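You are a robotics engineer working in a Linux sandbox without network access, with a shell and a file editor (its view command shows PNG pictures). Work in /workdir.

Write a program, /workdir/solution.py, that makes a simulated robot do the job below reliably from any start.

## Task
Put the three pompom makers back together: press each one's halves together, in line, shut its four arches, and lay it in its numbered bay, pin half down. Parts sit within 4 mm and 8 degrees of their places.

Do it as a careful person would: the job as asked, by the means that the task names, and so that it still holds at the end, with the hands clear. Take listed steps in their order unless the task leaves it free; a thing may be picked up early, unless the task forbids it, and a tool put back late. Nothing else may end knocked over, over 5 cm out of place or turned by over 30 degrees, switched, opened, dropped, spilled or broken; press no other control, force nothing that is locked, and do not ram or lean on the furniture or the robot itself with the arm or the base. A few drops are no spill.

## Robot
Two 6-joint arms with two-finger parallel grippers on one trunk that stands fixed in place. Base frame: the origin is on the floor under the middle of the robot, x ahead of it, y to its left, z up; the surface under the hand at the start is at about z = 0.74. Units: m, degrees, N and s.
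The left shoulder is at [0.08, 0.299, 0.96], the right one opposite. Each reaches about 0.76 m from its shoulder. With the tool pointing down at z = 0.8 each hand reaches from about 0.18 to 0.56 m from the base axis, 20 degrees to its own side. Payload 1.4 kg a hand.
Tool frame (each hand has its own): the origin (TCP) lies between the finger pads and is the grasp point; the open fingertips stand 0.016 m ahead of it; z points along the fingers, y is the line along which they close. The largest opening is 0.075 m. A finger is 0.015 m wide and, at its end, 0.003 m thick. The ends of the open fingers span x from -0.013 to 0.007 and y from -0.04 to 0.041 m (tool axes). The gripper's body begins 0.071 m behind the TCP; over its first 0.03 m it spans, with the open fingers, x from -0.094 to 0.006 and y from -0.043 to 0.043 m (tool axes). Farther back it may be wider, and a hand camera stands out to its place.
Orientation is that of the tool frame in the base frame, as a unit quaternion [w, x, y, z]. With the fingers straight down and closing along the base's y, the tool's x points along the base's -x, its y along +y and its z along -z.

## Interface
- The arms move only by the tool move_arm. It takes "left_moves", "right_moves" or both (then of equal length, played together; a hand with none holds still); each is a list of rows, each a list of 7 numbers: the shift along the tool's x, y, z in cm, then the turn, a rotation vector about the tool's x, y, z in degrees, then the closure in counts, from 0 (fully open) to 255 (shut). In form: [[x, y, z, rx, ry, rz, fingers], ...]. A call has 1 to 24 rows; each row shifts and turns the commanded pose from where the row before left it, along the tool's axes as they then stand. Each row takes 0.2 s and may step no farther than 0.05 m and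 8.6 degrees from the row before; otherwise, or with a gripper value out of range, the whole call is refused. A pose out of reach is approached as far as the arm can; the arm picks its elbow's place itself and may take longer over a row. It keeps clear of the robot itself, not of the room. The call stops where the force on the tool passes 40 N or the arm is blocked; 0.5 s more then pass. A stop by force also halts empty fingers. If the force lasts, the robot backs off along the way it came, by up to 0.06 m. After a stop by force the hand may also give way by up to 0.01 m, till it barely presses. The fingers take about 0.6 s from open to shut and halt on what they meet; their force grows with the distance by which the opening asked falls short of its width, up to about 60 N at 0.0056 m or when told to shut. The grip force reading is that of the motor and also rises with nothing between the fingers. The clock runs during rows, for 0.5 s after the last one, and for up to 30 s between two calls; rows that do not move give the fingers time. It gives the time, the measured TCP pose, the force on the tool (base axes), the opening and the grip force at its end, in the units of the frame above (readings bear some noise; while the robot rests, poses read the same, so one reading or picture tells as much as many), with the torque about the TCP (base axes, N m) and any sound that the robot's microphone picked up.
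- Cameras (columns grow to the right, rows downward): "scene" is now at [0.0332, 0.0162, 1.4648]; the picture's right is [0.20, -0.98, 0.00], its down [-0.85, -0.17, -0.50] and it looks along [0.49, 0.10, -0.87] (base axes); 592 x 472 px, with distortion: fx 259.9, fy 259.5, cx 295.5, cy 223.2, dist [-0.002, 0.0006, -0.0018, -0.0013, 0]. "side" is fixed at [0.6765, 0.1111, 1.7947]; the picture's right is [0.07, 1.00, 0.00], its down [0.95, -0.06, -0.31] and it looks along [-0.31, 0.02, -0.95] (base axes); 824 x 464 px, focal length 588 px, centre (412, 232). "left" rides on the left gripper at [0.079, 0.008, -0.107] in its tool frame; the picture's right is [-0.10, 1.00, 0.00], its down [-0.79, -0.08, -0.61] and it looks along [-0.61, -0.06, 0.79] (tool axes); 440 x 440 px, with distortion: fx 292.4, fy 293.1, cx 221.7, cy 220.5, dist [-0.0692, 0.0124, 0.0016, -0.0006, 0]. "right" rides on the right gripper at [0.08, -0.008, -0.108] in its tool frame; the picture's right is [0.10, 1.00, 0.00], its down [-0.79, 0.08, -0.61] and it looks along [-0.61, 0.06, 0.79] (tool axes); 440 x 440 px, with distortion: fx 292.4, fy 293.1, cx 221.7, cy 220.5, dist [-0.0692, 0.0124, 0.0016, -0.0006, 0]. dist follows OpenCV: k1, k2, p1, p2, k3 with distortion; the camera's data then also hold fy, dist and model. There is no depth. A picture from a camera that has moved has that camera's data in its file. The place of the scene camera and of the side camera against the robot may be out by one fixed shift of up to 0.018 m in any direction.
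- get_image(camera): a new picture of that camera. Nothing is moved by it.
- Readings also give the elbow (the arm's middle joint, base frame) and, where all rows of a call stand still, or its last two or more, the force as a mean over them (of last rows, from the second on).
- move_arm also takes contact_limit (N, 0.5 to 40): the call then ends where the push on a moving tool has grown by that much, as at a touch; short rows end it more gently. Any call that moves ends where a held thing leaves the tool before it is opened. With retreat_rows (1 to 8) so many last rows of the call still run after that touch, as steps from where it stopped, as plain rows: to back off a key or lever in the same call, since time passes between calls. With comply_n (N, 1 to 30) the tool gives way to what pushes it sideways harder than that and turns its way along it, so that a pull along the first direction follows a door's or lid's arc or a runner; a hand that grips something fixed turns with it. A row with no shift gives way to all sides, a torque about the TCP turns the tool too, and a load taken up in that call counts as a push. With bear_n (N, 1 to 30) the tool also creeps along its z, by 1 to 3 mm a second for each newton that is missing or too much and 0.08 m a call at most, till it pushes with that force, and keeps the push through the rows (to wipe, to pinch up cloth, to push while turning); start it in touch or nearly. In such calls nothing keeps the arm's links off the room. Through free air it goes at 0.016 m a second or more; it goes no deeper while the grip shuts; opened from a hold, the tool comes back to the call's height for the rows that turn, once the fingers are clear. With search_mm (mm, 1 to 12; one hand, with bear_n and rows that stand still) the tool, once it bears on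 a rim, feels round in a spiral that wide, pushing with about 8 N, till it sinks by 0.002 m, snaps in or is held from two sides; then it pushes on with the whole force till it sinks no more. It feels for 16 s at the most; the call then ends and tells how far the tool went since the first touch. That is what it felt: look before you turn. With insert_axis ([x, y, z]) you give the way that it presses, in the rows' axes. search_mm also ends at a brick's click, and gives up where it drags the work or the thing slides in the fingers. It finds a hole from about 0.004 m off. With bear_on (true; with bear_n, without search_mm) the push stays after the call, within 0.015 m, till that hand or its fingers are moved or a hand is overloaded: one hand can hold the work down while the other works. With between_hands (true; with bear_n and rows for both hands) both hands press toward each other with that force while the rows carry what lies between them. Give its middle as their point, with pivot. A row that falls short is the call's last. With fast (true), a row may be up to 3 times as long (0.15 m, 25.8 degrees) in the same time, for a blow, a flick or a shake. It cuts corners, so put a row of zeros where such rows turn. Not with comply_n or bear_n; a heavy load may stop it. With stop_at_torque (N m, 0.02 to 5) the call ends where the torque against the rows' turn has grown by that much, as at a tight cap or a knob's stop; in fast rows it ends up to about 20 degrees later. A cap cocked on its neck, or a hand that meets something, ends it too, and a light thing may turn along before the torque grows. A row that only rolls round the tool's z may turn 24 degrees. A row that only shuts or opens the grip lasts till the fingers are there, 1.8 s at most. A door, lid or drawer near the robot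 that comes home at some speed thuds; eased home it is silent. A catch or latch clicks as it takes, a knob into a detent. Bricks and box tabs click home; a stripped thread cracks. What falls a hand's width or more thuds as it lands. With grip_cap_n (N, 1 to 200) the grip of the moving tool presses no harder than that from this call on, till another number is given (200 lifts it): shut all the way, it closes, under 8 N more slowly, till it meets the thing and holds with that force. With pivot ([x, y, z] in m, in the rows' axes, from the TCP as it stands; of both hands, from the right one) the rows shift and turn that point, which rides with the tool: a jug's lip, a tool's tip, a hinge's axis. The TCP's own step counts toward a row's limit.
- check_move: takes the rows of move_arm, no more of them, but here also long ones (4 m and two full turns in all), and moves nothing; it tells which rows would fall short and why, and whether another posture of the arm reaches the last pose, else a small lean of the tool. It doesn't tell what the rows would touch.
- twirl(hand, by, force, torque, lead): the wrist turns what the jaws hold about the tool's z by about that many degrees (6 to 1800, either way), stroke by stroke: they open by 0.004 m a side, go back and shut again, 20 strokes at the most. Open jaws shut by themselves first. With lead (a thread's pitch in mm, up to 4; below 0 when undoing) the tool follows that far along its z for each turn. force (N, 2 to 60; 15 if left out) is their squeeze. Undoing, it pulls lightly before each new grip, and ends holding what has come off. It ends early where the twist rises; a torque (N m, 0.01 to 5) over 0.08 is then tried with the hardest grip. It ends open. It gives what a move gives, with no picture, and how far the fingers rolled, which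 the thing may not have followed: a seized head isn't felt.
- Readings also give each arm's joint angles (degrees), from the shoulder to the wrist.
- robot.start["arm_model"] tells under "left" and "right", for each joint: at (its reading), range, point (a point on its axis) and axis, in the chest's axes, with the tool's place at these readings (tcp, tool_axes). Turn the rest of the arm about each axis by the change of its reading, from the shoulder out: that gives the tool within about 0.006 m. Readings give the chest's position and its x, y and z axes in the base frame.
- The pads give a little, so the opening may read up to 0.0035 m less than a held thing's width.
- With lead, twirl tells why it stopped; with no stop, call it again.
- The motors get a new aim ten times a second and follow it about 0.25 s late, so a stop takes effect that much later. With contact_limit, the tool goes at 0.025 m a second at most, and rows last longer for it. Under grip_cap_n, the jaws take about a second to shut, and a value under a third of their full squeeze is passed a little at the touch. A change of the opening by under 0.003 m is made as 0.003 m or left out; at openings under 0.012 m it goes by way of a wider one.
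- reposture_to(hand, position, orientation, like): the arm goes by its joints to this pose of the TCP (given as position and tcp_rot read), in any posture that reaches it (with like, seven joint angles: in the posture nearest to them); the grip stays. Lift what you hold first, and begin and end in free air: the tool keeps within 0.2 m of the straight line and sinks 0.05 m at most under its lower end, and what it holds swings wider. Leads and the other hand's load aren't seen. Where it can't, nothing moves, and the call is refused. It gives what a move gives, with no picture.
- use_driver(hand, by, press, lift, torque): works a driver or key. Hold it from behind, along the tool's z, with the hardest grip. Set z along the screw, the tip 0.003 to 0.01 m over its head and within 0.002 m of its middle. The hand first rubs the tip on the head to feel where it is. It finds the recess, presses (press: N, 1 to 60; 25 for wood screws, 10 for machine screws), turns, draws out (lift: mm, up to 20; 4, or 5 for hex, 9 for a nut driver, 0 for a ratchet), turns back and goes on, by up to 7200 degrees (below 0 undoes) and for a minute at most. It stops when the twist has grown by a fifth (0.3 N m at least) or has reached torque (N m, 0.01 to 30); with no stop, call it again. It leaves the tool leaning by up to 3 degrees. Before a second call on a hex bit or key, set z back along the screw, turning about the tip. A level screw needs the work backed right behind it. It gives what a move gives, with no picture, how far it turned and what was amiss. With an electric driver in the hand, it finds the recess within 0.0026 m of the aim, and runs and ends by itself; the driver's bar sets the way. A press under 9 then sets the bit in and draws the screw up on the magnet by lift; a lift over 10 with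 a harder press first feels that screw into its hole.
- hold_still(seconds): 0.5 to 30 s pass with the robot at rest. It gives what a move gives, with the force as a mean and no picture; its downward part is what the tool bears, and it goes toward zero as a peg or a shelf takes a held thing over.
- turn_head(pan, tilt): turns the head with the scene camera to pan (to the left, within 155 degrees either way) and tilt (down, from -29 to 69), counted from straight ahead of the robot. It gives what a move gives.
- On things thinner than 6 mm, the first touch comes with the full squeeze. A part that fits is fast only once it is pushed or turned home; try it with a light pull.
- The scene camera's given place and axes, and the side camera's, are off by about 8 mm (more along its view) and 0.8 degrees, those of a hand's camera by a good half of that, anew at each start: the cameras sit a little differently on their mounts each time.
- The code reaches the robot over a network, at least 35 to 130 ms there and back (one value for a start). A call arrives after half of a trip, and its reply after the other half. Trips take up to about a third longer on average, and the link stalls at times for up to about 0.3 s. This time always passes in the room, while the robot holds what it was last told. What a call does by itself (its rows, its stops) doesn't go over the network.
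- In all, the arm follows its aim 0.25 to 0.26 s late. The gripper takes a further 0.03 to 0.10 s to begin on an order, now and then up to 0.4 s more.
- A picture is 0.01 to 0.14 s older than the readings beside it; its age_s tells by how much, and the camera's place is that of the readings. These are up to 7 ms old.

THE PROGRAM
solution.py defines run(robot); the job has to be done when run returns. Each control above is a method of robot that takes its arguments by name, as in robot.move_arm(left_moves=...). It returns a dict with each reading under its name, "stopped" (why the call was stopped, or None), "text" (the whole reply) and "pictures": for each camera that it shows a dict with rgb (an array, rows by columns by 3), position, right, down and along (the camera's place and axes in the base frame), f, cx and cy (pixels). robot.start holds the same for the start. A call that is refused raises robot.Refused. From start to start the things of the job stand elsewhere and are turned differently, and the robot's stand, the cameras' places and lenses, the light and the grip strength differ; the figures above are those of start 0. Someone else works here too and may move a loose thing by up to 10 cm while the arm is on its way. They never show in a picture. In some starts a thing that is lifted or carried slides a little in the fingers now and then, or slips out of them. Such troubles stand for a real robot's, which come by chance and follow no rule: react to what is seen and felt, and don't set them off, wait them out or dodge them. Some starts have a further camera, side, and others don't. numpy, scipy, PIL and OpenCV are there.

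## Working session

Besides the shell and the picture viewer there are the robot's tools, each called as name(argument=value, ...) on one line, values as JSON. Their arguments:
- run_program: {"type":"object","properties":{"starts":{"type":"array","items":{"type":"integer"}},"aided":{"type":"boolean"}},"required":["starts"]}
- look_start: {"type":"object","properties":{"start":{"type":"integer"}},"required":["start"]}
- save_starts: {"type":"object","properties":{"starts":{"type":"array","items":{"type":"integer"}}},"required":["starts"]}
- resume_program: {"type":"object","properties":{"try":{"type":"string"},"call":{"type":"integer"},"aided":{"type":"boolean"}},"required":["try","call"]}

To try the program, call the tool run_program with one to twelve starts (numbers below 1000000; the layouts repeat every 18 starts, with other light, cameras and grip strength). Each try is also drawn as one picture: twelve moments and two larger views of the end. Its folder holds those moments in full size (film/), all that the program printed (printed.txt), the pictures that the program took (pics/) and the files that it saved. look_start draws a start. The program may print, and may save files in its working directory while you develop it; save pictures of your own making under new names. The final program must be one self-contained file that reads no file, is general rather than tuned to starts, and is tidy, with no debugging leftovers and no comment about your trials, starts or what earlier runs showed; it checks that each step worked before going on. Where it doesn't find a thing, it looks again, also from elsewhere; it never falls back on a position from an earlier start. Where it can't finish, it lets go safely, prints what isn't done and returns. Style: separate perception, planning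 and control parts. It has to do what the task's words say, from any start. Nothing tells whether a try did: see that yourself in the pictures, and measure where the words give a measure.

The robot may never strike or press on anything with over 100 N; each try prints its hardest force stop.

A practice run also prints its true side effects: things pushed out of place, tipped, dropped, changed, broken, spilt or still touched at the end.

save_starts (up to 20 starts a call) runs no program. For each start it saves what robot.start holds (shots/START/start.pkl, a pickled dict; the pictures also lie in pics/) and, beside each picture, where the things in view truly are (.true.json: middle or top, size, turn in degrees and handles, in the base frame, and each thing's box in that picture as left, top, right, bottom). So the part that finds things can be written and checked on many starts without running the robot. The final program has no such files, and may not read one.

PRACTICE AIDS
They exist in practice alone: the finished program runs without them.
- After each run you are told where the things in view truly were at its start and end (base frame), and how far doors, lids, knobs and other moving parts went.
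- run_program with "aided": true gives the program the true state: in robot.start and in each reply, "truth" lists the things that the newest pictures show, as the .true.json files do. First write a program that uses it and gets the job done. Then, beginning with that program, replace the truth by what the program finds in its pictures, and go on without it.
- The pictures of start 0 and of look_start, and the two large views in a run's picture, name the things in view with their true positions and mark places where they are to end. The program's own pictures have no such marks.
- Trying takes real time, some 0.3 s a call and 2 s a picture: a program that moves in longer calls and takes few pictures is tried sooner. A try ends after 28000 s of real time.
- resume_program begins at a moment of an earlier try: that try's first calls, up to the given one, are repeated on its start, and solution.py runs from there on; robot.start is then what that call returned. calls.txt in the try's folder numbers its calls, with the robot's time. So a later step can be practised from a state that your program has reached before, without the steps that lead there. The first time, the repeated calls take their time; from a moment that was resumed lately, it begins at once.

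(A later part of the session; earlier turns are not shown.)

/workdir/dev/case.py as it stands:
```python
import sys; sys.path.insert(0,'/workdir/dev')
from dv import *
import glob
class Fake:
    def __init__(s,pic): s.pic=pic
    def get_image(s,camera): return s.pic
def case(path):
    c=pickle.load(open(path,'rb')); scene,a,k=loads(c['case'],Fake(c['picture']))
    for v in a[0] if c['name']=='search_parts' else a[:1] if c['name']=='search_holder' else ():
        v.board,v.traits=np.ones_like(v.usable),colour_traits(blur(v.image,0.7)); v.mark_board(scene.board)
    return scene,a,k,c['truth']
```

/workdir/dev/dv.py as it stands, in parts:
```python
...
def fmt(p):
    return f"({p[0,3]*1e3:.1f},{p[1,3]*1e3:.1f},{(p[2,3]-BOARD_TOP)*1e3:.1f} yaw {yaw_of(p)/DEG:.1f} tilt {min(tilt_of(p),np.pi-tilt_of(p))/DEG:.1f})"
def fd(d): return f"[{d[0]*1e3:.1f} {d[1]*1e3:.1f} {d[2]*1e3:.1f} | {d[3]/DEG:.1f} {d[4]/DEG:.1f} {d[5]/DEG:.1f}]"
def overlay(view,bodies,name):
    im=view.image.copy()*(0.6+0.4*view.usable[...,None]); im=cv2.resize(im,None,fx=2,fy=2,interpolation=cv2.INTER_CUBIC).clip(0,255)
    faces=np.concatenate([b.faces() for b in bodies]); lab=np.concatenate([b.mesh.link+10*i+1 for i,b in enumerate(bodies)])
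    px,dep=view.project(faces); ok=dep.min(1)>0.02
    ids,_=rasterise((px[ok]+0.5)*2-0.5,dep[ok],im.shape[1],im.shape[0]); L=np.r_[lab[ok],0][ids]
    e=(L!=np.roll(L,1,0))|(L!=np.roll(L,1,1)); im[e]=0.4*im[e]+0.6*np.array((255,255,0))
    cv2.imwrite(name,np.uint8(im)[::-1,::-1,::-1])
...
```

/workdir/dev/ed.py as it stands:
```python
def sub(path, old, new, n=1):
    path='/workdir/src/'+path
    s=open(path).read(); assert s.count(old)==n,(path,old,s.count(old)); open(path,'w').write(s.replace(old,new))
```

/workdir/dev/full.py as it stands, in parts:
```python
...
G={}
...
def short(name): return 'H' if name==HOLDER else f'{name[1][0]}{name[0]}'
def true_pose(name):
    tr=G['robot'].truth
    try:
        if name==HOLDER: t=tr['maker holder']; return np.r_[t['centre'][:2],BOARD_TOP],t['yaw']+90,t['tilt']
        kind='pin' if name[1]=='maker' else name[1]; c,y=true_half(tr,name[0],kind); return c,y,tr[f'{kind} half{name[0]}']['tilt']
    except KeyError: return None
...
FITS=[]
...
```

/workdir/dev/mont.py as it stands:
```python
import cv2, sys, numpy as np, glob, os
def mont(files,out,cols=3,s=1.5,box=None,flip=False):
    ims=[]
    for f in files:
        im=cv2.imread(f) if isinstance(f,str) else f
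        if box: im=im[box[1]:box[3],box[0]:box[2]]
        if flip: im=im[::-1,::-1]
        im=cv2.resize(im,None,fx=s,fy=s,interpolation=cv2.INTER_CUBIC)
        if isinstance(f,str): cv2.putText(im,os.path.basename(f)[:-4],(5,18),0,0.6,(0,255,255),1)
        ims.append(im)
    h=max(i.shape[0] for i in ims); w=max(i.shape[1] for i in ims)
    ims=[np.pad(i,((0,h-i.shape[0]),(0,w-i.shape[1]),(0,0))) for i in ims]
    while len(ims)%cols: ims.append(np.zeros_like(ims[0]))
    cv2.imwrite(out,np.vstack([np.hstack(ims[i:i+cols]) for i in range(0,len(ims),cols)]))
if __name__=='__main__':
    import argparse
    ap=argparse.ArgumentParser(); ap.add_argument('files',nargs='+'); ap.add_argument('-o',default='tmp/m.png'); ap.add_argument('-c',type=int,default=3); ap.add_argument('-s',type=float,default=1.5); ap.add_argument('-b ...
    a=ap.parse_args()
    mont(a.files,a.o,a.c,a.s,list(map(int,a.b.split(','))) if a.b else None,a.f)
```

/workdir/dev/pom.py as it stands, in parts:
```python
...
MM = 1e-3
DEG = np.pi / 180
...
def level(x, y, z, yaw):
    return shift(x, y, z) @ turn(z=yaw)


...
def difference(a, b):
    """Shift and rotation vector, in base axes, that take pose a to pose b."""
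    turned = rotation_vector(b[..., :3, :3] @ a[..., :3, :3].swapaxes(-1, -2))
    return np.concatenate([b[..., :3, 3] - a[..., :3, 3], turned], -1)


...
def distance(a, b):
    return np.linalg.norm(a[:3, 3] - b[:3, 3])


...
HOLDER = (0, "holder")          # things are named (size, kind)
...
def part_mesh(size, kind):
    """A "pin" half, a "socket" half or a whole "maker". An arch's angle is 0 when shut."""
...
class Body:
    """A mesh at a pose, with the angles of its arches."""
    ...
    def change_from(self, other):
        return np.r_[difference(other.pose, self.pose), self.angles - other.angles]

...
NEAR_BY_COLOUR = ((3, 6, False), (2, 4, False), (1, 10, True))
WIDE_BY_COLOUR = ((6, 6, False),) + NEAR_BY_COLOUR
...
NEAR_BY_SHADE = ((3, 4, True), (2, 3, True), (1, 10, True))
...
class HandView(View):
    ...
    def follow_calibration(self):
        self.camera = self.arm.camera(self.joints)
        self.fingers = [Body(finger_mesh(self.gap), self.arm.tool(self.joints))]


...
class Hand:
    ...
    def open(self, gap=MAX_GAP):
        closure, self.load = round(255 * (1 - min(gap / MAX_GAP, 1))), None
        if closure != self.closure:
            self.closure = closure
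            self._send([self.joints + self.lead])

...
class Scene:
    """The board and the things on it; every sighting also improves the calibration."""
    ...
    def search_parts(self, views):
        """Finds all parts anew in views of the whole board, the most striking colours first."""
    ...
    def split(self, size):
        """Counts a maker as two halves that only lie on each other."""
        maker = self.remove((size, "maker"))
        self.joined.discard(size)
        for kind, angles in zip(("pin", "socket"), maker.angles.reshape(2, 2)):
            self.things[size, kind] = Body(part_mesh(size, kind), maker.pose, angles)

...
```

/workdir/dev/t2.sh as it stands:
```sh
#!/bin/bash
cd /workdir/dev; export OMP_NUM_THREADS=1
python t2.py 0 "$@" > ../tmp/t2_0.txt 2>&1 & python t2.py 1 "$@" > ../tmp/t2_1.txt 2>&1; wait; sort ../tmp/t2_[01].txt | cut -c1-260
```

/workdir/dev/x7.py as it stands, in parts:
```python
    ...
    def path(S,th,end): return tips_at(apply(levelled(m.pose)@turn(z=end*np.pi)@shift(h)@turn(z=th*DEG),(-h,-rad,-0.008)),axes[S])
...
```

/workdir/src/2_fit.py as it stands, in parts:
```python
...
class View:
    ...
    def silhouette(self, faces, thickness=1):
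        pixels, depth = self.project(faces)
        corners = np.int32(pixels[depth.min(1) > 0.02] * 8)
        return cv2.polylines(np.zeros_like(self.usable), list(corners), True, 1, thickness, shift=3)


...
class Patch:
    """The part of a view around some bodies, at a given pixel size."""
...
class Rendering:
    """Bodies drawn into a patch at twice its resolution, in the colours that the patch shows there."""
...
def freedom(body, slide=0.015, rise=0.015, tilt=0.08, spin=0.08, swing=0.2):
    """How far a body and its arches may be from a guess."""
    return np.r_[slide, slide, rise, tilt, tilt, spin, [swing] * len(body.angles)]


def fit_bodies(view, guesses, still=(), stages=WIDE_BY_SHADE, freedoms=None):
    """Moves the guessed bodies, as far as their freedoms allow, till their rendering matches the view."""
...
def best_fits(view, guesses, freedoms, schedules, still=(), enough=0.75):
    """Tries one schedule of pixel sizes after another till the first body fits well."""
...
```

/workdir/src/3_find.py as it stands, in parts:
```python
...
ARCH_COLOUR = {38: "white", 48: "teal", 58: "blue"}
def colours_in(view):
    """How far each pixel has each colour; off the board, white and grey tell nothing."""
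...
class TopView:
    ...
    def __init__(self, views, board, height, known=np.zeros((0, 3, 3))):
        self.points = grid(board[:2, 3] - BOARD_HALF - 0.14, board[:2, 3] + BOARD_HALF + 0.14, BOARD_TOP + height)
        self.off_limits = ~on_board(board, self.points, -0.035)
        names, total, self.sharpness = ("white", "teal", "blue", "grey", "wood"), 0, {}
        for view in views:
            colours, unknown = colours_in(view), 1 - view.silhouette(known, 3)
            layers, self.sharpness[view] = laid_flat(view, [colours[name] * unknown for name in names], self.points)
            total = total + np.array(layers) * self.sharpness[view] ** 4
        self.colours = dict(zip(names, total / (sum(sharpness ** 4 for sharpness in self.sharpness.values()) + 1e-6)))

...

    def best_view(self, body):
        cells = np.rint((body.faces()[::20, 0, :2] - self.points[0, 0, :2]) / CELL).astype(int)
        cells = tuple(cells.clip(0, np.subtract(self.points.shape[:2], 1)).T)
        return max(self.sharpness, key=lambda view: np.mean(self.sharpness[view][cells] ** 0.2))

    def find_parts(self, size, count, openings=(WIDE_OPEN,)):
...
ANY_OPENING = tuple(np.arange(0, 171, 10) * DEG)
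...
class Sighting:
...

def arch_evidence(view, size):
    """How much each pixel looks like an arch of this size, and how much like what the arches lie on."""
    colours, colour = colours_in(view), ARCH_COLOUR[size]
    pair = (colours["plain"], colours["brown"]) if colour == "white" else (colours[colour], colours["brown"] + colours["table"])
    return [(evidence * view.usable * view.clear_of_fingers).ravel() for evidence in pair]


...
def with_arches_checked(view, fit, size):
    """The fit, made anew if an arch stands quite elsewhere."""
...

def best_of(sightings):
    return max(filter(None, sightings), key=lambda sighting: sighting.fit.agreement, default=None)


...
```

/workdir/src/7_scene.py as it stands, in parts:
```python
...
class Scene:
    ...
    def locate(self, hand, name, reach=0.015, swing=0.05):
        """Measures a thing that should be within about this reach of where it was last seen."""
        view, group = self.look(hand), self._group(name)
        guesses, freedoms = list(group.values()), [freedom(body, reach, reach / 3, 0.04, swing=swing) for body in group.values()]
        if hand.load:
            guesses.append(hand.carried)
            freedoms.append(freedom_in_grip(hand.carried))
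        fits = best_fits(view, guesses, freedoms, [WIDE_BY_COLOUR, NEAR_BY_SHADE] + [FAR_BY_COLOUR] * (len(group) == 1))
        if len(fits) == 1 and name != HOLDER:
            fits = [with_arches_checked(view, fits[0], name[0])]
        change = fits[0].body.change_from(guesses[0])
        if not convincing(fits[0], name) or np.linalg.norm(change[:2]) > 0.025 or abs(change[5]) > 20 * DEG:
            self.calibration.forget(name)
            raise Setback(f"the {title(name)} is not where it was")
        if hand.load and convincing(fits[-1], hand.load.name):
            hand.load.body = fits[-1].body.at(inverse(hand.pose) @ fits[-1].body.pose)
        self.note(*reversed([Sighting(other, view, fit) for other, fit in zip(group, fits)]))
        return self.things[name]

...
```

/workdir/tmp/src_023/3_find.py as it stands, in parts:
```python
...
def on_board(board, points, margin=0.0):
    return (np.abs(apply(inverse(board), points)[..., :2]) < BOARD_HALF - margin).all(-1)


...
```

View /workdir/tmp/m.jpg

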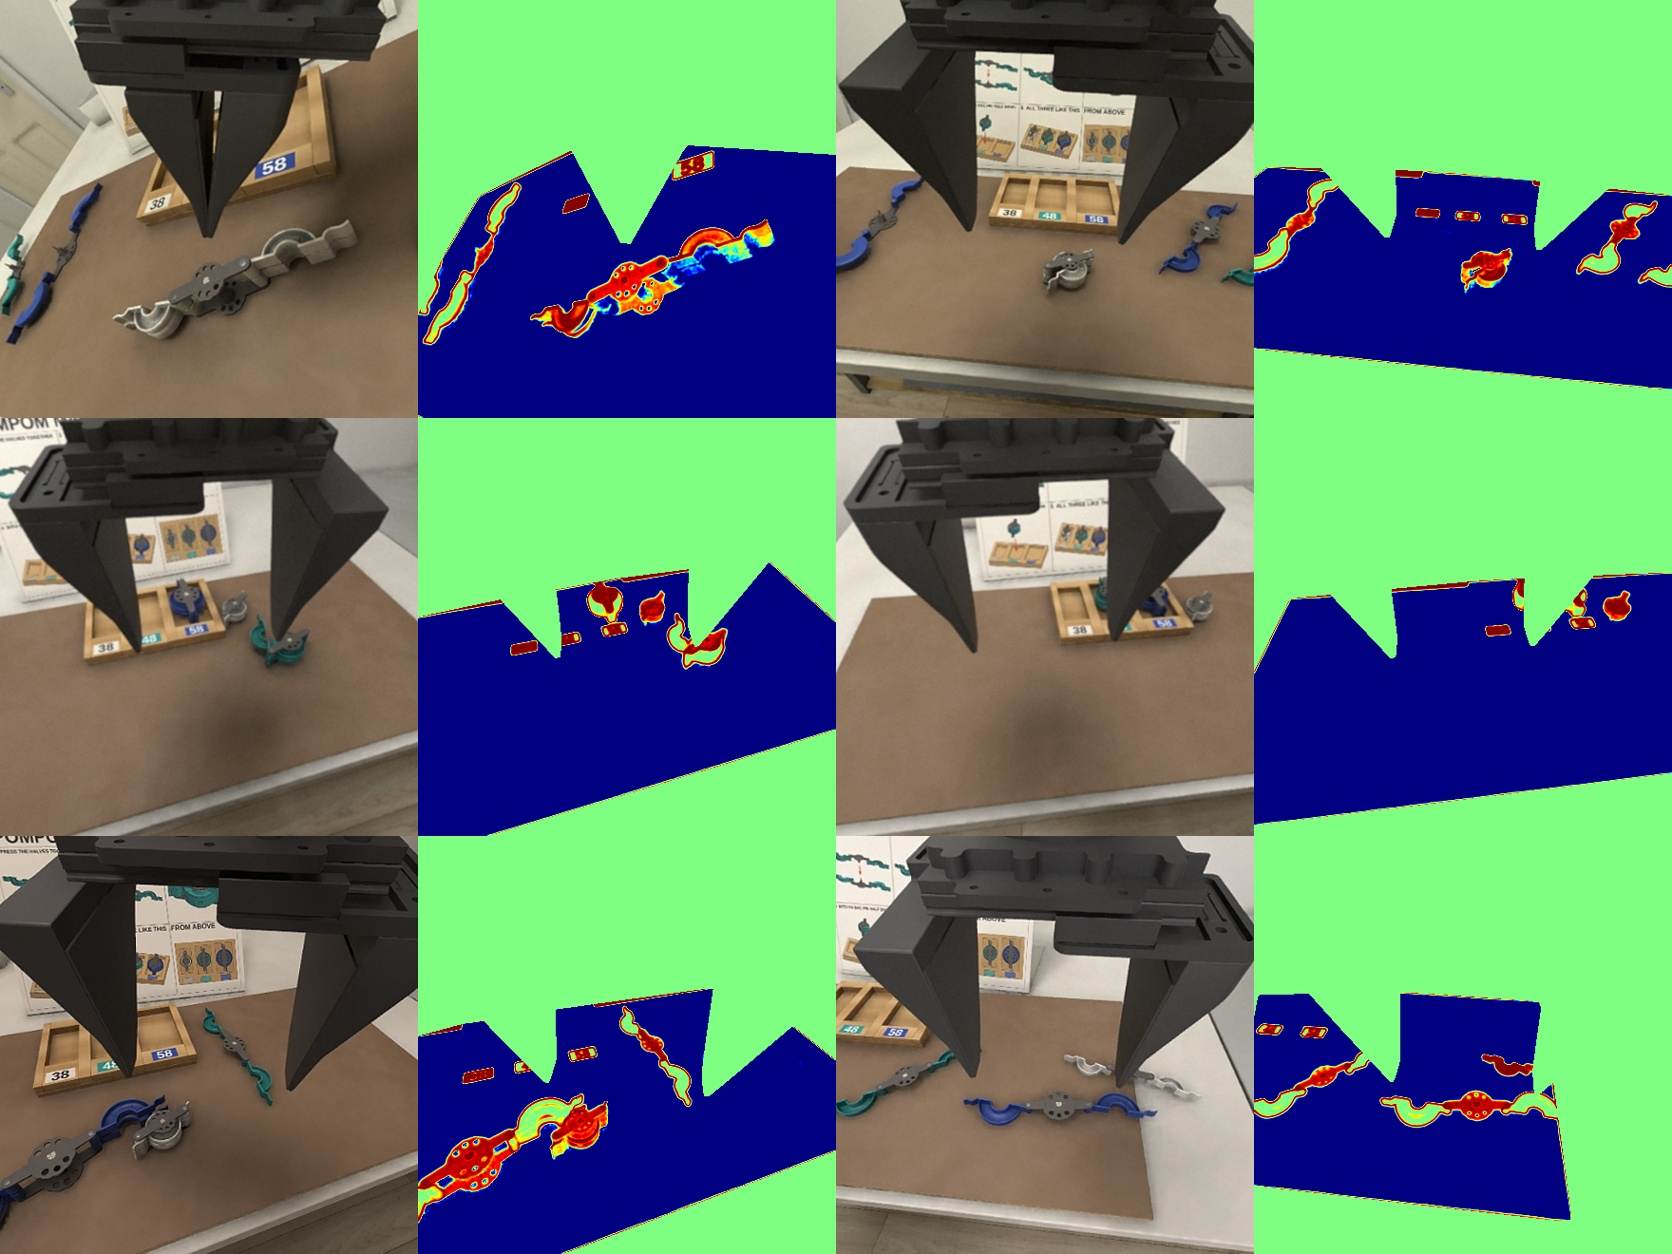

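```bash
cd /workdir/dev; export OMP_NUM_THREADS=1; cat > e6.py <<'EOF'
from case import *
import full
from full import G, true_pose, FITS
from mont import mont
class R: n=0; last={}
ims=[]
for r_,n in (('0',159),('0',176),('104',401)):
    s,a,k,tr=case(f'/workdir/runs/023_start{r_}/c{n:03d}_search_parts.pkl'); r=R(); r.truth=tr; G['robot']=r
    for v in a[0]: v.follow_calibration()
    name=(38,'maker'); c,y,_=true_pose(name); c=c+((-12*MM,7*MM,0) if r_=='104' else 0)
    for v in a[0]:
      for ang in ([0]*4,[11,0,3.5,13],[0,11,13,3.5])[:3 if r_=='0' else 1]:
        b=Body(part_mesh(*name),level(*c,y*DEG),np.array(ang)*DEG)
        try: f,=pom.fit_bodies(v,[b],(),NEAR_BY_SHADE,[freedom(b,0.01,0.008,0.05,swing=0.05)])
        except Setback: continue
        print(r_,n,ang,f'{distance(v.camera,b.pose):.2f} {f.agreement:.2f}',fd(difference(b.pose,f.body.pose)),(f.body.angles/DEG).round())
        if len(ims)<24 and (r_!='0' or ang[0]==11):
            p=Patch(v,[f.body],1,True); d=Rendering(p,[f.body]+v.fingers); ims.append(cv2.resize(np.uint8(np.hstack([p.image,d.image]).clip(0,255)*1.3)[::-1,::-1,::-1],None,fx=3,fy=3,interpolation=cv2.INTER_CUBIC))
mont(ims,'/workdir/tmp/m.jpg',3,1)
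EOF
python e6.py
```

```text
0 159 [0, 0, 0, 0] 0.38 0.76 [-2.7 -2.8 5.7 | -2.0 2.5 0.8] [-2.  0.  2.  3.]
0 159 [11, 0, 3.5, 13] 0.38 0.75 [7.9 -3.8 -10.4 | -3.2 1.1 0.9] [9. 1. 3. 7.]
0 159 [0, 11, 13, 3.5] 0.38 0.87 [1.3 -2.1 0.3 | -0.9 0.6 0.1] [ 7.  9. 13.  3.]
0 159 [0, 0, 0, 0] 0.42 0.73 [-5.5 2.1 6.0 | -1.4 -0.3 9.7] [-3.  1.  4.  1.]
0 159 [11, 0, 3.5, 13] 0.42 0.91 [1.3 0.5 -0.0 | -1.3 -0.7 0.2] [11.  2. 13.  5.]
0 159 [0, 11, 13, 3.5] 0.42 0.79 [-0.6 2.1 2.5 | 0.1 -0.4 1.4] [-2.  5. 12.  4.]
0 159 [0, 0, 0, 0] 0.37 0.58 [-0.1 -0.5 2.9 | 0.2 -2.0 1.7] [ 2. -0.  2.  3.]
0 159 [11, 0, 3.5, 13] 0.37 0.53 [2.9 -3.5 -8.7 | 2.6 -4.0 3.1] [ 7.  0.  0. 12.]
0 159 [0, 11, 13, 3.5] 0.37 0.85 [0.6 -0.1 1.9 | 0.0 -0.5 0.9] [ 5. 12. 12.  3.]
0 159 [0, 0, 0, 0] 0.42 0.78 [-4.5 -5.3 5.0 | -0.9 -0.5 8.4] [ 1. -3.  5.  0.]
0 159 [11, 0, 3.5, 13] 0.42 0.61 [0.3 -3.4 -4.3 | 0.7 -2.9 3.5] [ 3.  1.  4. 10.]
0 159 [0, 11, 13, 3.5] 0.42 0.53 [-4.1 -7.3 -4.4 | 6.8 -0.3 -0.2] [-2. 12. 15.  3.]
0 159 [0, 0, 0, 0] 0.49 0.73 [-3.4 -5.9 -10.8 | 1.1 -3.8 14.0] [-0. -0.  1. -0.]
0 159 [11, 0, 3.5, 13] 0.49 0.74 [0.1 -3.0 -12.2 | 3.3 -4.2 8.2] [13.  3. -2.  9.]
0 159 [0, 11, 13, 3.5] 0.49 0.68 [-4.2 -10.6 -5.5 | 2.0 -4.9 10.6] [ 1. 11. 18.  7.]
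0 176 [0, 0, 0, 0] 0.38 0.75 [-2.8 -2.9 3.7 | -2.5 4.9 1.1] [-1. -0.  2.  2.]
0 176 [11, 0, 3.5, 13] 0.38 0.75 [4.9 -4.1 -7.2 | -3.2 2.4 1.8] [10.  2.  3.  7.]
0 176 [0, 11, 13, 3.5] 0.38 0.84 [-0.3 -2.0 1.2 | -1.1 1.4 0.1] [ 6.  9. 12.  3.]
0 176 [0, 0, 0, 0] 0.41 0.66 [-2.0 0.8 3.1 | -0.4 1.6 4.3] [ 3. -0.  4.  2.]
0 176 [11, 0, 3.5, 13] 0.41 0.90 [1.1 -0.4 -0.5 | -0.8 -0.8 0.5] [11.  1. 12.  5.]
0 176 [0, 11, 13, 3.5] 0.41 0.80 [1.4 -0.8 -1.2 | -0.2 -1.0 1.1] [-3.  8. 12.  4.]
0 176 [0, 0, 0, 0] 0.37 0.84 [-1.6 -0.6 3.0 | 0.6 -0.1 2.0] [ 4.  4. 11.  3.]
0 176 [11, 0, 3.5, 13] 0.37 0.75 [2.7 -4.5 -6.0 | -1.6 -1.8 8.5] [ 2.  0.  3. 12.]
0 176 [0, 11, 13, 3.5] 0.37 0.86 [-0.4 -0.9 1.7 | -0.2 -0.1 1.0] [ 5. 10. 12.  3.]
0 176 [0, 0, 0, 0] 0.42 0.53 [-4.8 -6.7 -6.1 | -0.3 -4.0 6.2] [-2. -0. -2. -2.]
0 176 [11, 0, 3.5, 13] 0.42 0.44 [-1.5 -5.5 -4.8 | 0.7 -2.9 0.3] [ 6.  2.  6. 12.]
0 176 [0, 11, 13, 3.5] 0.42 0.54 [-6.6 -8.6 -2.2 | 2.1 -3.2 7.6] [-3. 12. 14.  4.]
0 176 [0, 0, 0, 0] 0.49 0.70 [-2.4 -4.8 -13.2 | 0.8 -3.0 12.2] [ 2. -0. -3.  0.]
0 176 [11, 0, 3.5, 13] 0.49 0.78 [0.7 -0.8 -15.9 | 2.6 -4.7 8.1] [12.  3. -2.  9.]
0 176 [0, 11, 13, 3.5] 0.49 0.72 [-4.6 -10.9 -6.5 | 2.2 -4.3 10.4] [ 0. 10. 17.  7.]
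104 401 [0, 0, 0, 0] 0.38 0.83 [1.3 -1.5 1.5 | -0.1 0.0 1.8] [-3. -1.  0.  2.]
104 401 [0, 0, 0, 0] 0.40 0.84 [2.5 -1.4 0.3 | -0.2 -2.3 0.3] [-0. -2.  0.  0.]
104 401 [0, 0, 0, 0] 0.33 0.76 [2.6 -1.3 -0.5 | -0.5 -0.8 0.7] [-0.  0.  1.  0.]
104 401 [0, 0, 0, 0] 0.39 0.80 [1.3 -3.0 2.4 | -0.5 -0.7 0.4] [-0. -0.  1. -0.]
```

View /workdir/tmp/m.jpg

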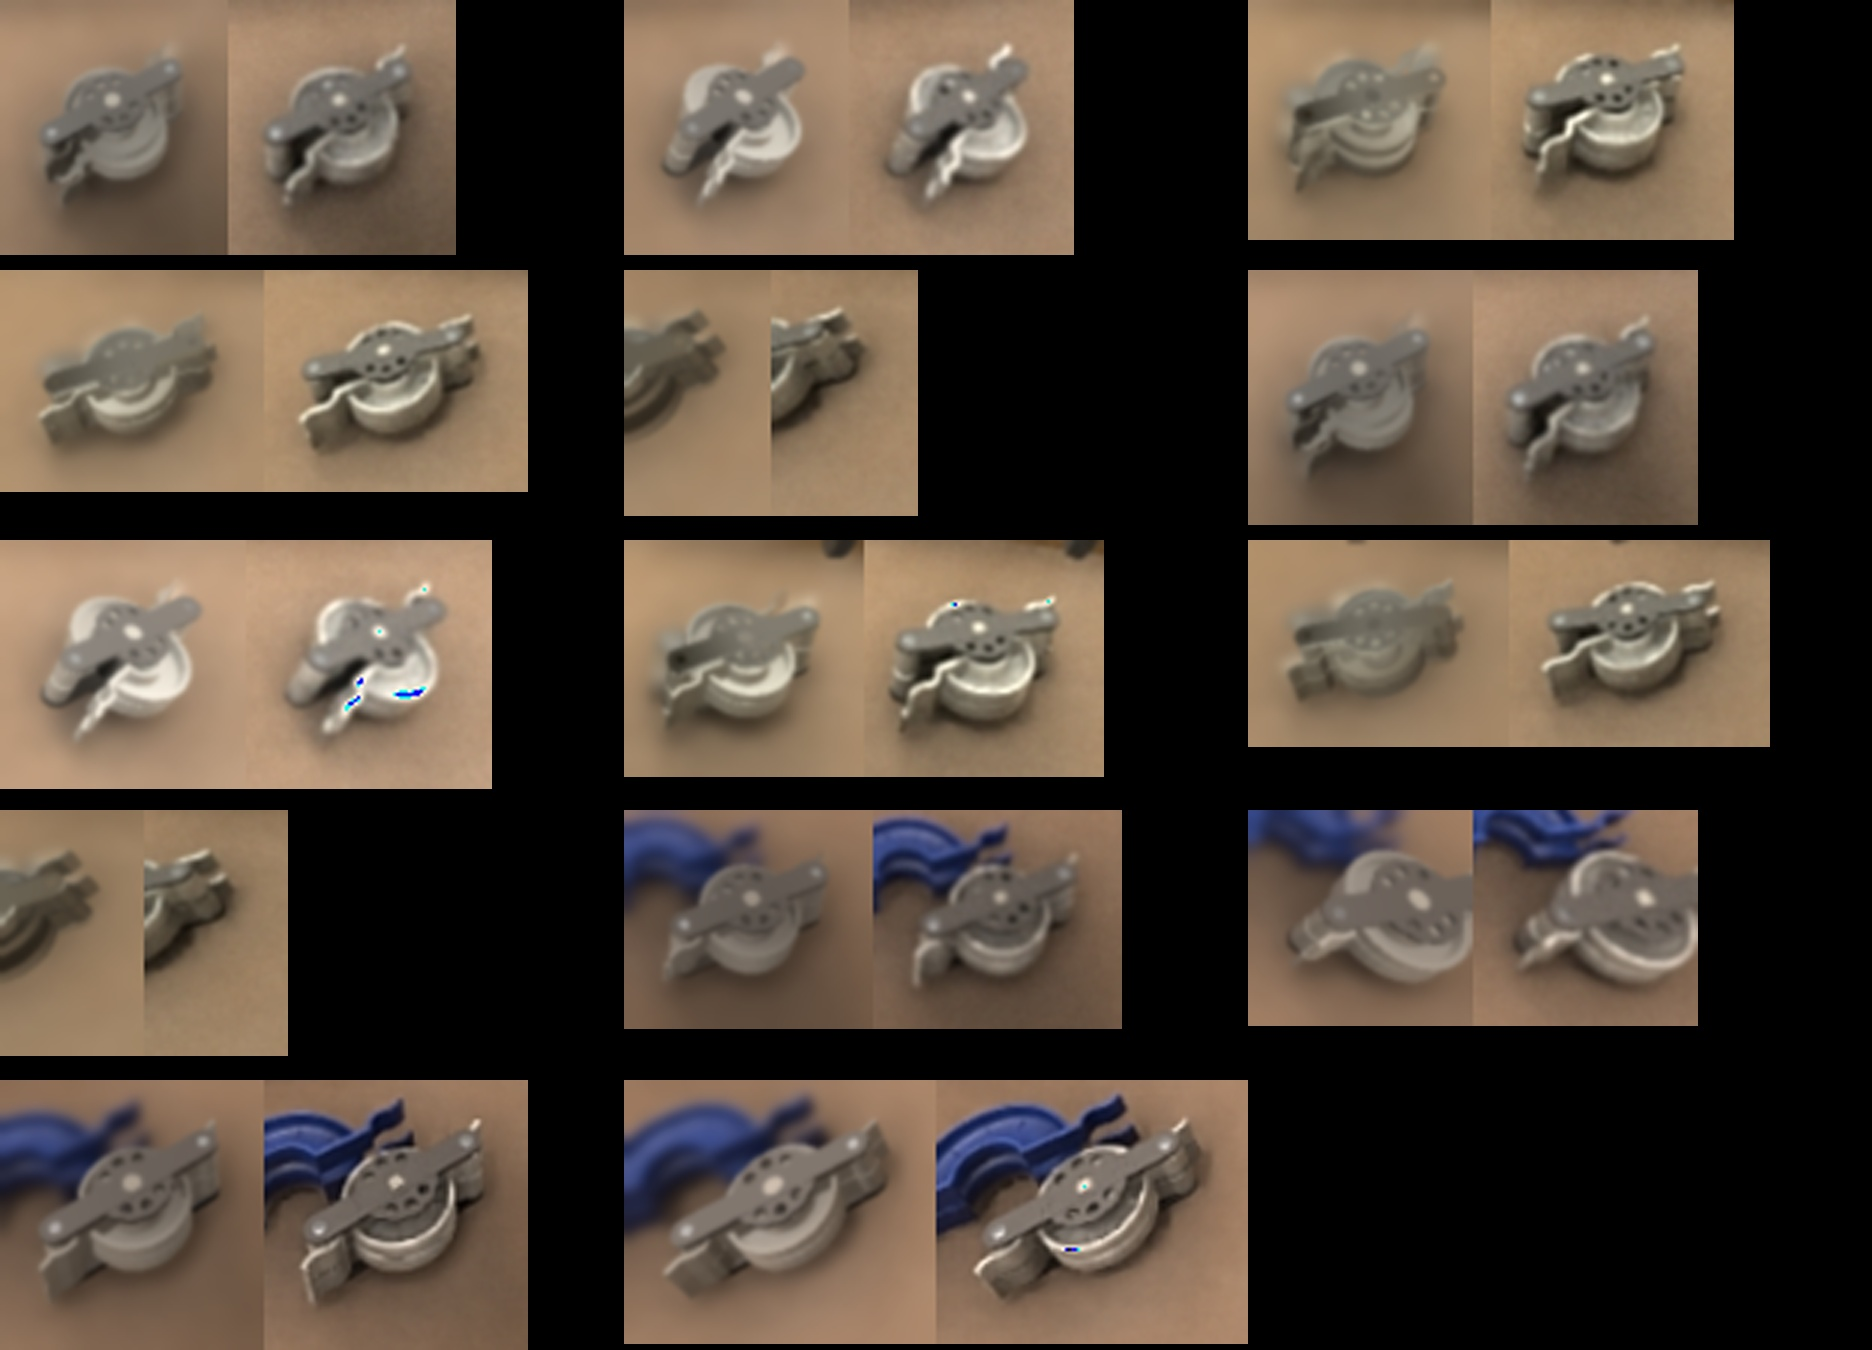

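```bash
cd /workdir/dev; export OMP_NUM_THREADS=1; cat > /tmp/p.py <<'EOF'
import sys; sys.path.insert(0,'/workdir/dev')
from ed import sub
s=open('/workdir/src/3_find.py').read()
a=s.index('def arch_evidence'); b=s.index('def best_of')
s=s[:a]+'''class ArchEvidence:
    """Where a view shows the colour of one size's arches, and where what they lie on; other things' faces are left out."""

    def __init__(self, view, size, others):
        colours, colour = colours_in(view), ARCH_COLOUR[size]
        self.view, self.weight = view, view.usable * view.clear_of_fingers * (1 - view.silhouette(others, 3))
        self.alike = colours["plain"] + colours["table"] if colour == "white" else colours[colour]
        self.vote = ((self.alike - colours["brown"] - colours["table"]) * self.weight).ravel()

    def match(self, body):
        """The share of the arches' area that has their colour."""
        faces, arches = body.faces(), body.mesh.link > 0
        area = self.view.silhouette(faces[arches]) * (1 - self.view.silhouette(faces[~arches])) * self.weight
        return (area * self.alike).sum() / (area.sum() + 1)

    def likeliest_angles(self, body):
        """The angles at which the arches best cover their colour, found for one end after the other."""
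        def area(faces, chosen):
            return self.view.silhouette(faces[chosen]).ravel() > 0

        angles, swung = body.angles.copy(), [Body(body.mesh, body.pose, 0 * body.angles + angle).faces() for angle in ANY_OPENING]
        liking = np.r_[0.15, 0.03, np.zeros(len(swung) - 2), 0.04]      # for as it is, shut and wide open
        for end in (0, 1):
            faces, links = Body(body.mesh, body.pose, angles).faces(), np.arange(end, len(angles), 2) + 1
            areas = np.array([[area(option, body.mesh.link == link) for option in (faces, *swung)] for link in links])
            shown = np.flatnonzero(areas.any((0, 1)) & ~area(faces, ~np.isin(body.mesh.link, links)))
            (lower, upper), vote = np.float32(areas[..., shown])[[0, -1]], self.vote[shown]
            score = ((lower @ vote)[:, None] + upper @ vote - (lower * vote) @ upper.T) / (lower.sum(1).max() + 1)
            score += liking[:, None] + liking + np.eye(len(liking)) * (9 if len(links) == 1 else 0.03)
            for link, choice in zip(links, np.unravel_index(np.argmax(score), score.shape)):
                angles[link - 1] = (body.angles[link - 1], *ANY_OPENING)[choice]
        return angles

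    def corrected(self, fit):
        """The fit, made anew if an arch stands quite elsewhere."""
        angles = self.likeliest_angles(fit.body) if fit.agreement > 0.5 else fit.body.angles
        if np.abs(angles - fit.body.angles).max() < 12 * DEG:
            return fit
        guess = Body(fit.body.mesh, fit.body.pose, angles)
        anew, = best_fits(self.view, [guess], [freedom(guess, 6 * MM, 6 * MM, 0.04, swing=0.1)], (NEAR_BY_COLOUR, NEAR_BY_SHADE))
        return anew if anew.agreement > fit.agreement - 0.02 else fit


def convincing(fit, name):
    return fit.agreement > (0.4 if name == HOLDER else 0.62)


def sight(top, name, guess, still=(), **limits):
    """A sighting of the named thing close to a guess, or None; in doubt, a second view is asked."""
    sightings = []
    for view in top.best_views(guess)[:2]:
        try:
            schedules = [NEAR_BY_SHADE, NEAR_BY_COLOUR] + [WIDE_BY_COLOUR] * (name == HOLDER)
            fit, = best_fits(view, [guess], [freedom(guess, **limits)], schedules, still, 0.86)
            evidence = name != HOLDER and ArchEvidence(view, name[0], top.known)
            fit = evidence.corrected(fit) if evidence and not still else fit
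        except Setback:
            continue
        sunk = abs(fit.body.change_from(guess)[2]) > 1.2 * limits["rise"] + 2 * MM
        if convincing(fit, name) and not sunk and (not evidence or evidence.match(fit.body) > 0.25):
            sightings.append(Sighting(name, view, fit))
        if sightings and fit.agreement > 0.8 or fit.agreement < 0.5:
            break
    return best_of(sightings)


'''+s[b:]
open('/workdir/src/3_find.py','w').write(s)
sub('3_find.py','''    def best_view(self, body):
''','''    def best_views(self, body):
''')
sub('3_find.py','''        return max(self.sharpness, key=lambda view: np.mean(self.sharpness[view][cells] ** 0.2))
''','''        merit = {view: np.mean(sharpness[cells] ** 0.2) for view, sharpness in self.sharpness.items()}
        return sorted((view for view in merit if merit[view] >= 0.7 * max(merit.values())), key=merit.get, reverse=True)
''')
sub('3_find.py','''        self.off_limits = ~on_board(board, self.points, -0.035)''','''        self.known, self.off_limits = known, ~on_board(board, self.points, -0.035)''')
sub('7_scene.py','''            fits = [with_arches_checked(view, fits[0], name[0])]''','''            others = np.concatenate([body.faces() for other, body in self.things.items() if other != name])
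            fits = [ArchEvidence(view, name[0], others).corrected(fits[0])]''')
EOF
python /tmp/p.py; python build.py; time ./t2.sh '023_*/c*_search_parts.pkl' '023_start0/c109_locate.pkl' '023_start0/c736_locate.pkl' '023_start0/c294_locate.pkl' | cut -c1-200
```

```text
start0 c020_search_parts 7.9s |H p58 s58 p48 s48 p38 s38| 20 fits 
start0 c159_search_parts 4.6s |H p58 s58 p48 s48 m38| 12 fits 
start0 c176_search_parts 3.5s |H p58 s58 p48 s48 m38| 8 fits 
start0 c193_search_parts 3.3s |H p58 s58 p48 s48 m38| 8 fits 
start0 c290_search_parts 4.5s |H p58 s58 m48 m38| 9 fits 
start0 c314_search_parts 4.7s |H p58 s58 m48 m38| 9 fits 
start0 c337_search_parts 4.3s |H p58 s58 m48 m38| 9 fits 
start0 c511_search_parts 4.7s |H m48 m58 m38| 8 fits 
start0 c528_search_parts 4.6s |H m48 m58 m38| 8 fits 
start0 c545_search_parts 4.6s |H m48 m58 m38| 8 fits 
start0 c562_search_parts 3.9s |H m48 m58 m38| 6 fits 
start0 c613_search_parts 3.1s |H m48 m58 m38| 6 fits 
start0 c641_search_parts 2.8s |H m48 m58 m38| 6 fits 
start0 c732_search_parts 3.1s m38 err [-12.15   5.1    9.42] 4 tt0 [ 9. -3.  2. -1.] [0.0, 0.0, 0.0, 0.0]; |H m58 m48 m38| 5 fits 
start0 c841_search_parts 9.8s m38 err [ 93.9  300.94   8.84] -22 tt0 [176.   1. 168.  93.] [0.0, 0.0, 0.0, 0.0]; |H m58 m48 m38| 27 fits 
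start0 c886_search_parts 3.2s m38 err [-11.04   0.16   8.07] 1 tt0 [ 0. -4.  1. -1.] [0.0, 0.0, 0.0, 0.0]; |H m58 m48 m38| 6 fits 
start0 c903_search_parts 3.1s m38 err [-13.03  -0.28  10.45] 1 tt0 [ 0. -4. -0. -1.] [0.0, 0.0, 0.0, 0.0]; |H m58 m48 m38| 6 fits 
start0 c920_search_parts 3.0s m38 err [-13.01   2.46  10.1 ] 3 tt0 [-1. -0. -1.  1.] [0.0, 0.0, 0.0, 0.0]; |H m58 m48 m38| 6 fits 
start0 c937_search_parts 2.5s |H m58 m48 m38| 4 fits 
start0 c954_search_parts 2.5s m38 err [-9.93  0.19  8.75] -0 tt0 [ 0. -4.  0. -1.] [0.0, 0.0, 0.0, 0.0]; |H m58 m48 m38| 4 fits 
start0 c971_search_parts 4.6s m38 err [ 98.39 266.99  10.91] -33 tt0 [  0.   0. 102.   2.] [0.0, 0.0, 0.0, 0.0]; |H m58 m48 m38| 11 fits 
start0 c989_search_parts 2.4s |H m58 m48 m38| 4 fits 
start101 c019_search_parts 8.0s |H p58 s58 p48 s48 p38 s38| 20 fits 
start101 c063_search_parts 6.0s |H p58 s58 p48 s48 s38 p38| 21 fits 
start101 c105_search_parts 1.7s |H p58 s58 p48 s48 p38 s38| 6 fits 
start101 c266_search_parts 1.7s |H p58 s58 s38 p38 m48| 5 fits 
start101 c396_search_parts 1.6s |H s38 p38 m48 m58| 4 fits 
start101 c583_search_parts 1.5s |H m48 m58 m38| 3 fits 
start104 c019_search_parts 9.8s |H p58 s58 p48 s48 p38 s38| 37 fits 
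start104 c135_search_parts 1.8s |H p58 s58 p48 s48 m38| 6 fits 
start104 c190_search_parts 1.7s |H p58 s58 p48 s48 m38| 6 fits 
start104 c244_search_parts 1.8s |H p58 s58 p48 s48 m38| 6 fits 
start104 c272_search_parts 1.7s |H p58 s58 p48 s48 m38| 6 fits 
start104 c332_search_parts 1.8s |H p48 s48 m38 p58 s58| 6 fits 
start104 c401_search_parts 27.8s m38 err [219.89 168.26  -1.44] -3 tt0 [-1.  9. 96. -5.] [0.0, 0.0, 0.0, 0.0]; |H p48 s48 p58 s58 m38| 76 fits 
start104 c560_search_parts 26.4s |H m48 p58 s58 m38| 76 fits 
start104 c578_search_parts 31.1s |H m48 p58 s58 m38| 74 fits 
start104 c596_search_parts 28.5s |H m48 p58 s58 m38| 74 fits 
start104 c614_search_parts 26.7s |H m48 p58 s58 m38| 78 fits 
start104 c650_search_parts 29.5s |H m48 p58 s58 m38| 78 fits 
start104 c685_search_parts 25.6s |H m48 p58 s58 m38| 71 fits 
start104 c707_search_parts 28.9s |H m48 p58 s58 m38| 85 fits 
start104 c725_search_parts 26.1s |H m48 m38 p58 s58| 80 fits 
start3 c020_search_parts 7.0s |H p58 s58 p48 s48 p38 s38| 22 fits 
start3 c063_search_parts 2.0s |H p58 s58 p48 s48 s38 p38| 7 fits 
start3 c082_search_parts 1.7s |H p58 s58 p48 s48 s38 p38| 6 fits 
start3 c253_search_parts 2.0s |H p58 s58 s38 p38 m48| 6 fits 
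start3 c424_search_parts 2.2s |H s38 p38 m48 m58| 6 fits 
start3 c504_search_parts 1.8s |H s38 p38 m48 m58| 5 fits 
start3 c549_search_parts 1.7s |H s38 p38 m48 m58| 5 fits 
start3 c590_search_parts 1.9s |H s38 m48 m58 p38| 6 fits 
start3 c610_search_parts 1.9s |H s38 m48 m58 p38| 6 fits 
start3 c652_search_parts 1.7s |H s38 m58 p38 m48| 5 fits 
start3 c672_search_parts 1.9s |H s38 m58 p38 m48| 6 fits 
start3 c692_search_parts 2.4s |H s38 m58 p38 m48| 8 fits 
start3 c734_search_parts 2.6s |H s38 p38 m48 m58| 7 fits 
start3 c785_search_parts 1.5s |H s38 p38 m48 m58| 4 fits 
start3 c805_search_parts 1.8s |H s38 p38 m48 m58| 5 fits 
start3 c824_search_parts 1.5s |H s38 p38 m48 m58| 4 fits 
start3 c843_search_parts 2.0s |H s38 p38 m48 m58| 5 fits 
start3 c874_search_parts 1.7s s38 err [335.82  -1.24 748.72] 28 tt1 [118. 171.] [172.0, 168.0, 128.0, 174.4]; |H s38 p38 m48 m58| 4 fits 
start3 c892_search_parts 9.3s s38 err [484.06 573.88 752.99] -52 tt1 [169.   2.] [172.0, 168.0, 128.0, 174.4]; |H p38 m48 m58 s38| 37 fits 
start3 c910_search_parts 34.0s |H p38 m48 m58| 113 fits 
start3 c927_search_parts 25.8s p38 err [266.91 224.53   9.5 ] -8 tt0 [167.   3.] [172.0, 168.0, 128.0, 174.4]; s38 err [478.91 573.86 774.5 ] -49 tt1 [170.   6.] [172.0, 168.0, 128.0, 174.4]; |H m48 m
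real	4m33.792s
user	8m32.179s
sys	0m1.732s
```

```bash
cd /workdir/dev; export OMP_NUM_THREADS=1; cat > e7.py <<'EOF'
from case import *
import full
from full import G, true_pose, FITS, short
from mont import mont
class R: n=0; last={}
_s=pom.sight; ims=[]
def sg(top,name,guess,*a,**k):
    n=len(FITS); o=_s(top,name,guess,*a,**k)
    if name[0]==SIZE: print('  ',short(name),fmt(guess.pose),(guess.angles/DEG).round(),[round(f[2][0].agreement,2) for f in FITS[n:]],o and (fmt(o.fit.body.pose),round(ArchEvidence(o.view,name[0],top.known).match(o.fit.body),2)))
    return o
pom.sight=sg; SIZE=38
for x in sys.argv[1:]:
    r_,n=x.split(':'); s,a,k,tr=case(f'/workdir/runs/{r_}/c{int(n):03d}_search_parts.pkl'); r=R(); r.truth=tr; G['robot']=r
    print(x,true_pose((SIZE,'pin')),fmt(s.board)); Scene.search_parts.__wrapped__(s,*a)
    for v in a[0]: overlay(v,list(s.things.values()),'/workdir/tmp/_t.jpg'); ims.append(cv2.imread('/workdir/tmp/_t.jpg')[250:])
mont(ims,'/workdir/tmp/m.jpg',3,0.6)
EOF
python e7.py 023_start0:841 023_start104:401 | cut -c1-220
```

```text
023_start0:841 (array([ 0.5 , -0.07,  0.77]), -52.0, 0) (436.0,68.0,0.0 yaw 0.0 tilt 0.0)
   m38 (498.0,-64.0,16.0 yaw 135.0 tilt 0.0) [0. 0. 0. 0.] [0.55, 0.66, 0.55, 0.53, 0.71, 0.77] ('(497.6,-66.5,19.4 yaw 131.1 tilt 3.1)', np.float32(0.45))
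   m38 (516.0,-80.0,16.0 yaw 165.0 tilt 0.0) [169. 169. 169. 169.] [0.59, 0.68, 0.58, 0.66, 0.57, 0.58, 0.63, 0.63] ('(505.1,-75.5,5.5 yaw 165.2 tilt 7.2)', np.float32(0.38))
   m38 (558.0,336.0,16.0 yaw 105.0 tilt 0.0) [  0. 169.   0. 169.] [0.79, 0.69, 0.71, 0.72] None
   m38 (578.0,290.0,16.0 yaw 100.0 tilt 0.0) [169.   0. 169.   0.] [0.82, 0.76, 0.9] None
   m38 (592.0,260.0,16.0 yaw 110.0 tilt 0.0) [169.   0. 169.   0.] [0.81, 0.8, 0.82] ('(598.0,232.2,24.8 yaw 106.2 tilt 11.0)', np.float32(0.96))
023_start104:401 (array([ 0.46, -0.02,  0.77]), -72.0, 0) (550.0,26.0,0.0 yaw 0.0 tilt 0.0)
   m38 (442.0,-14.0,16.0 yaw 95.0 tilt 0.0) [0. 0. 0. 0.] [0.58, 0.34, 0.69, 0.62] ('(446.2,-18.4,22.7 yaw 103.7 tilt 3.6)', np.float32(0.28))
   m38 (666.0,230.0,16.0 yaw 95.0 tilt 0.0) [  0. 169.   0. 169.] [0.75, 0.79, 0.72, 0.74] None
   m38 (682.0,152.0,16.0 yaw 100.0 tilt 0.0) [169.   0. 169.   0.] [0.9, 0.89] ('(677.9,147.6,14.5 yaw 105.2 tilt 7.2)', np.float32(0.49))
```

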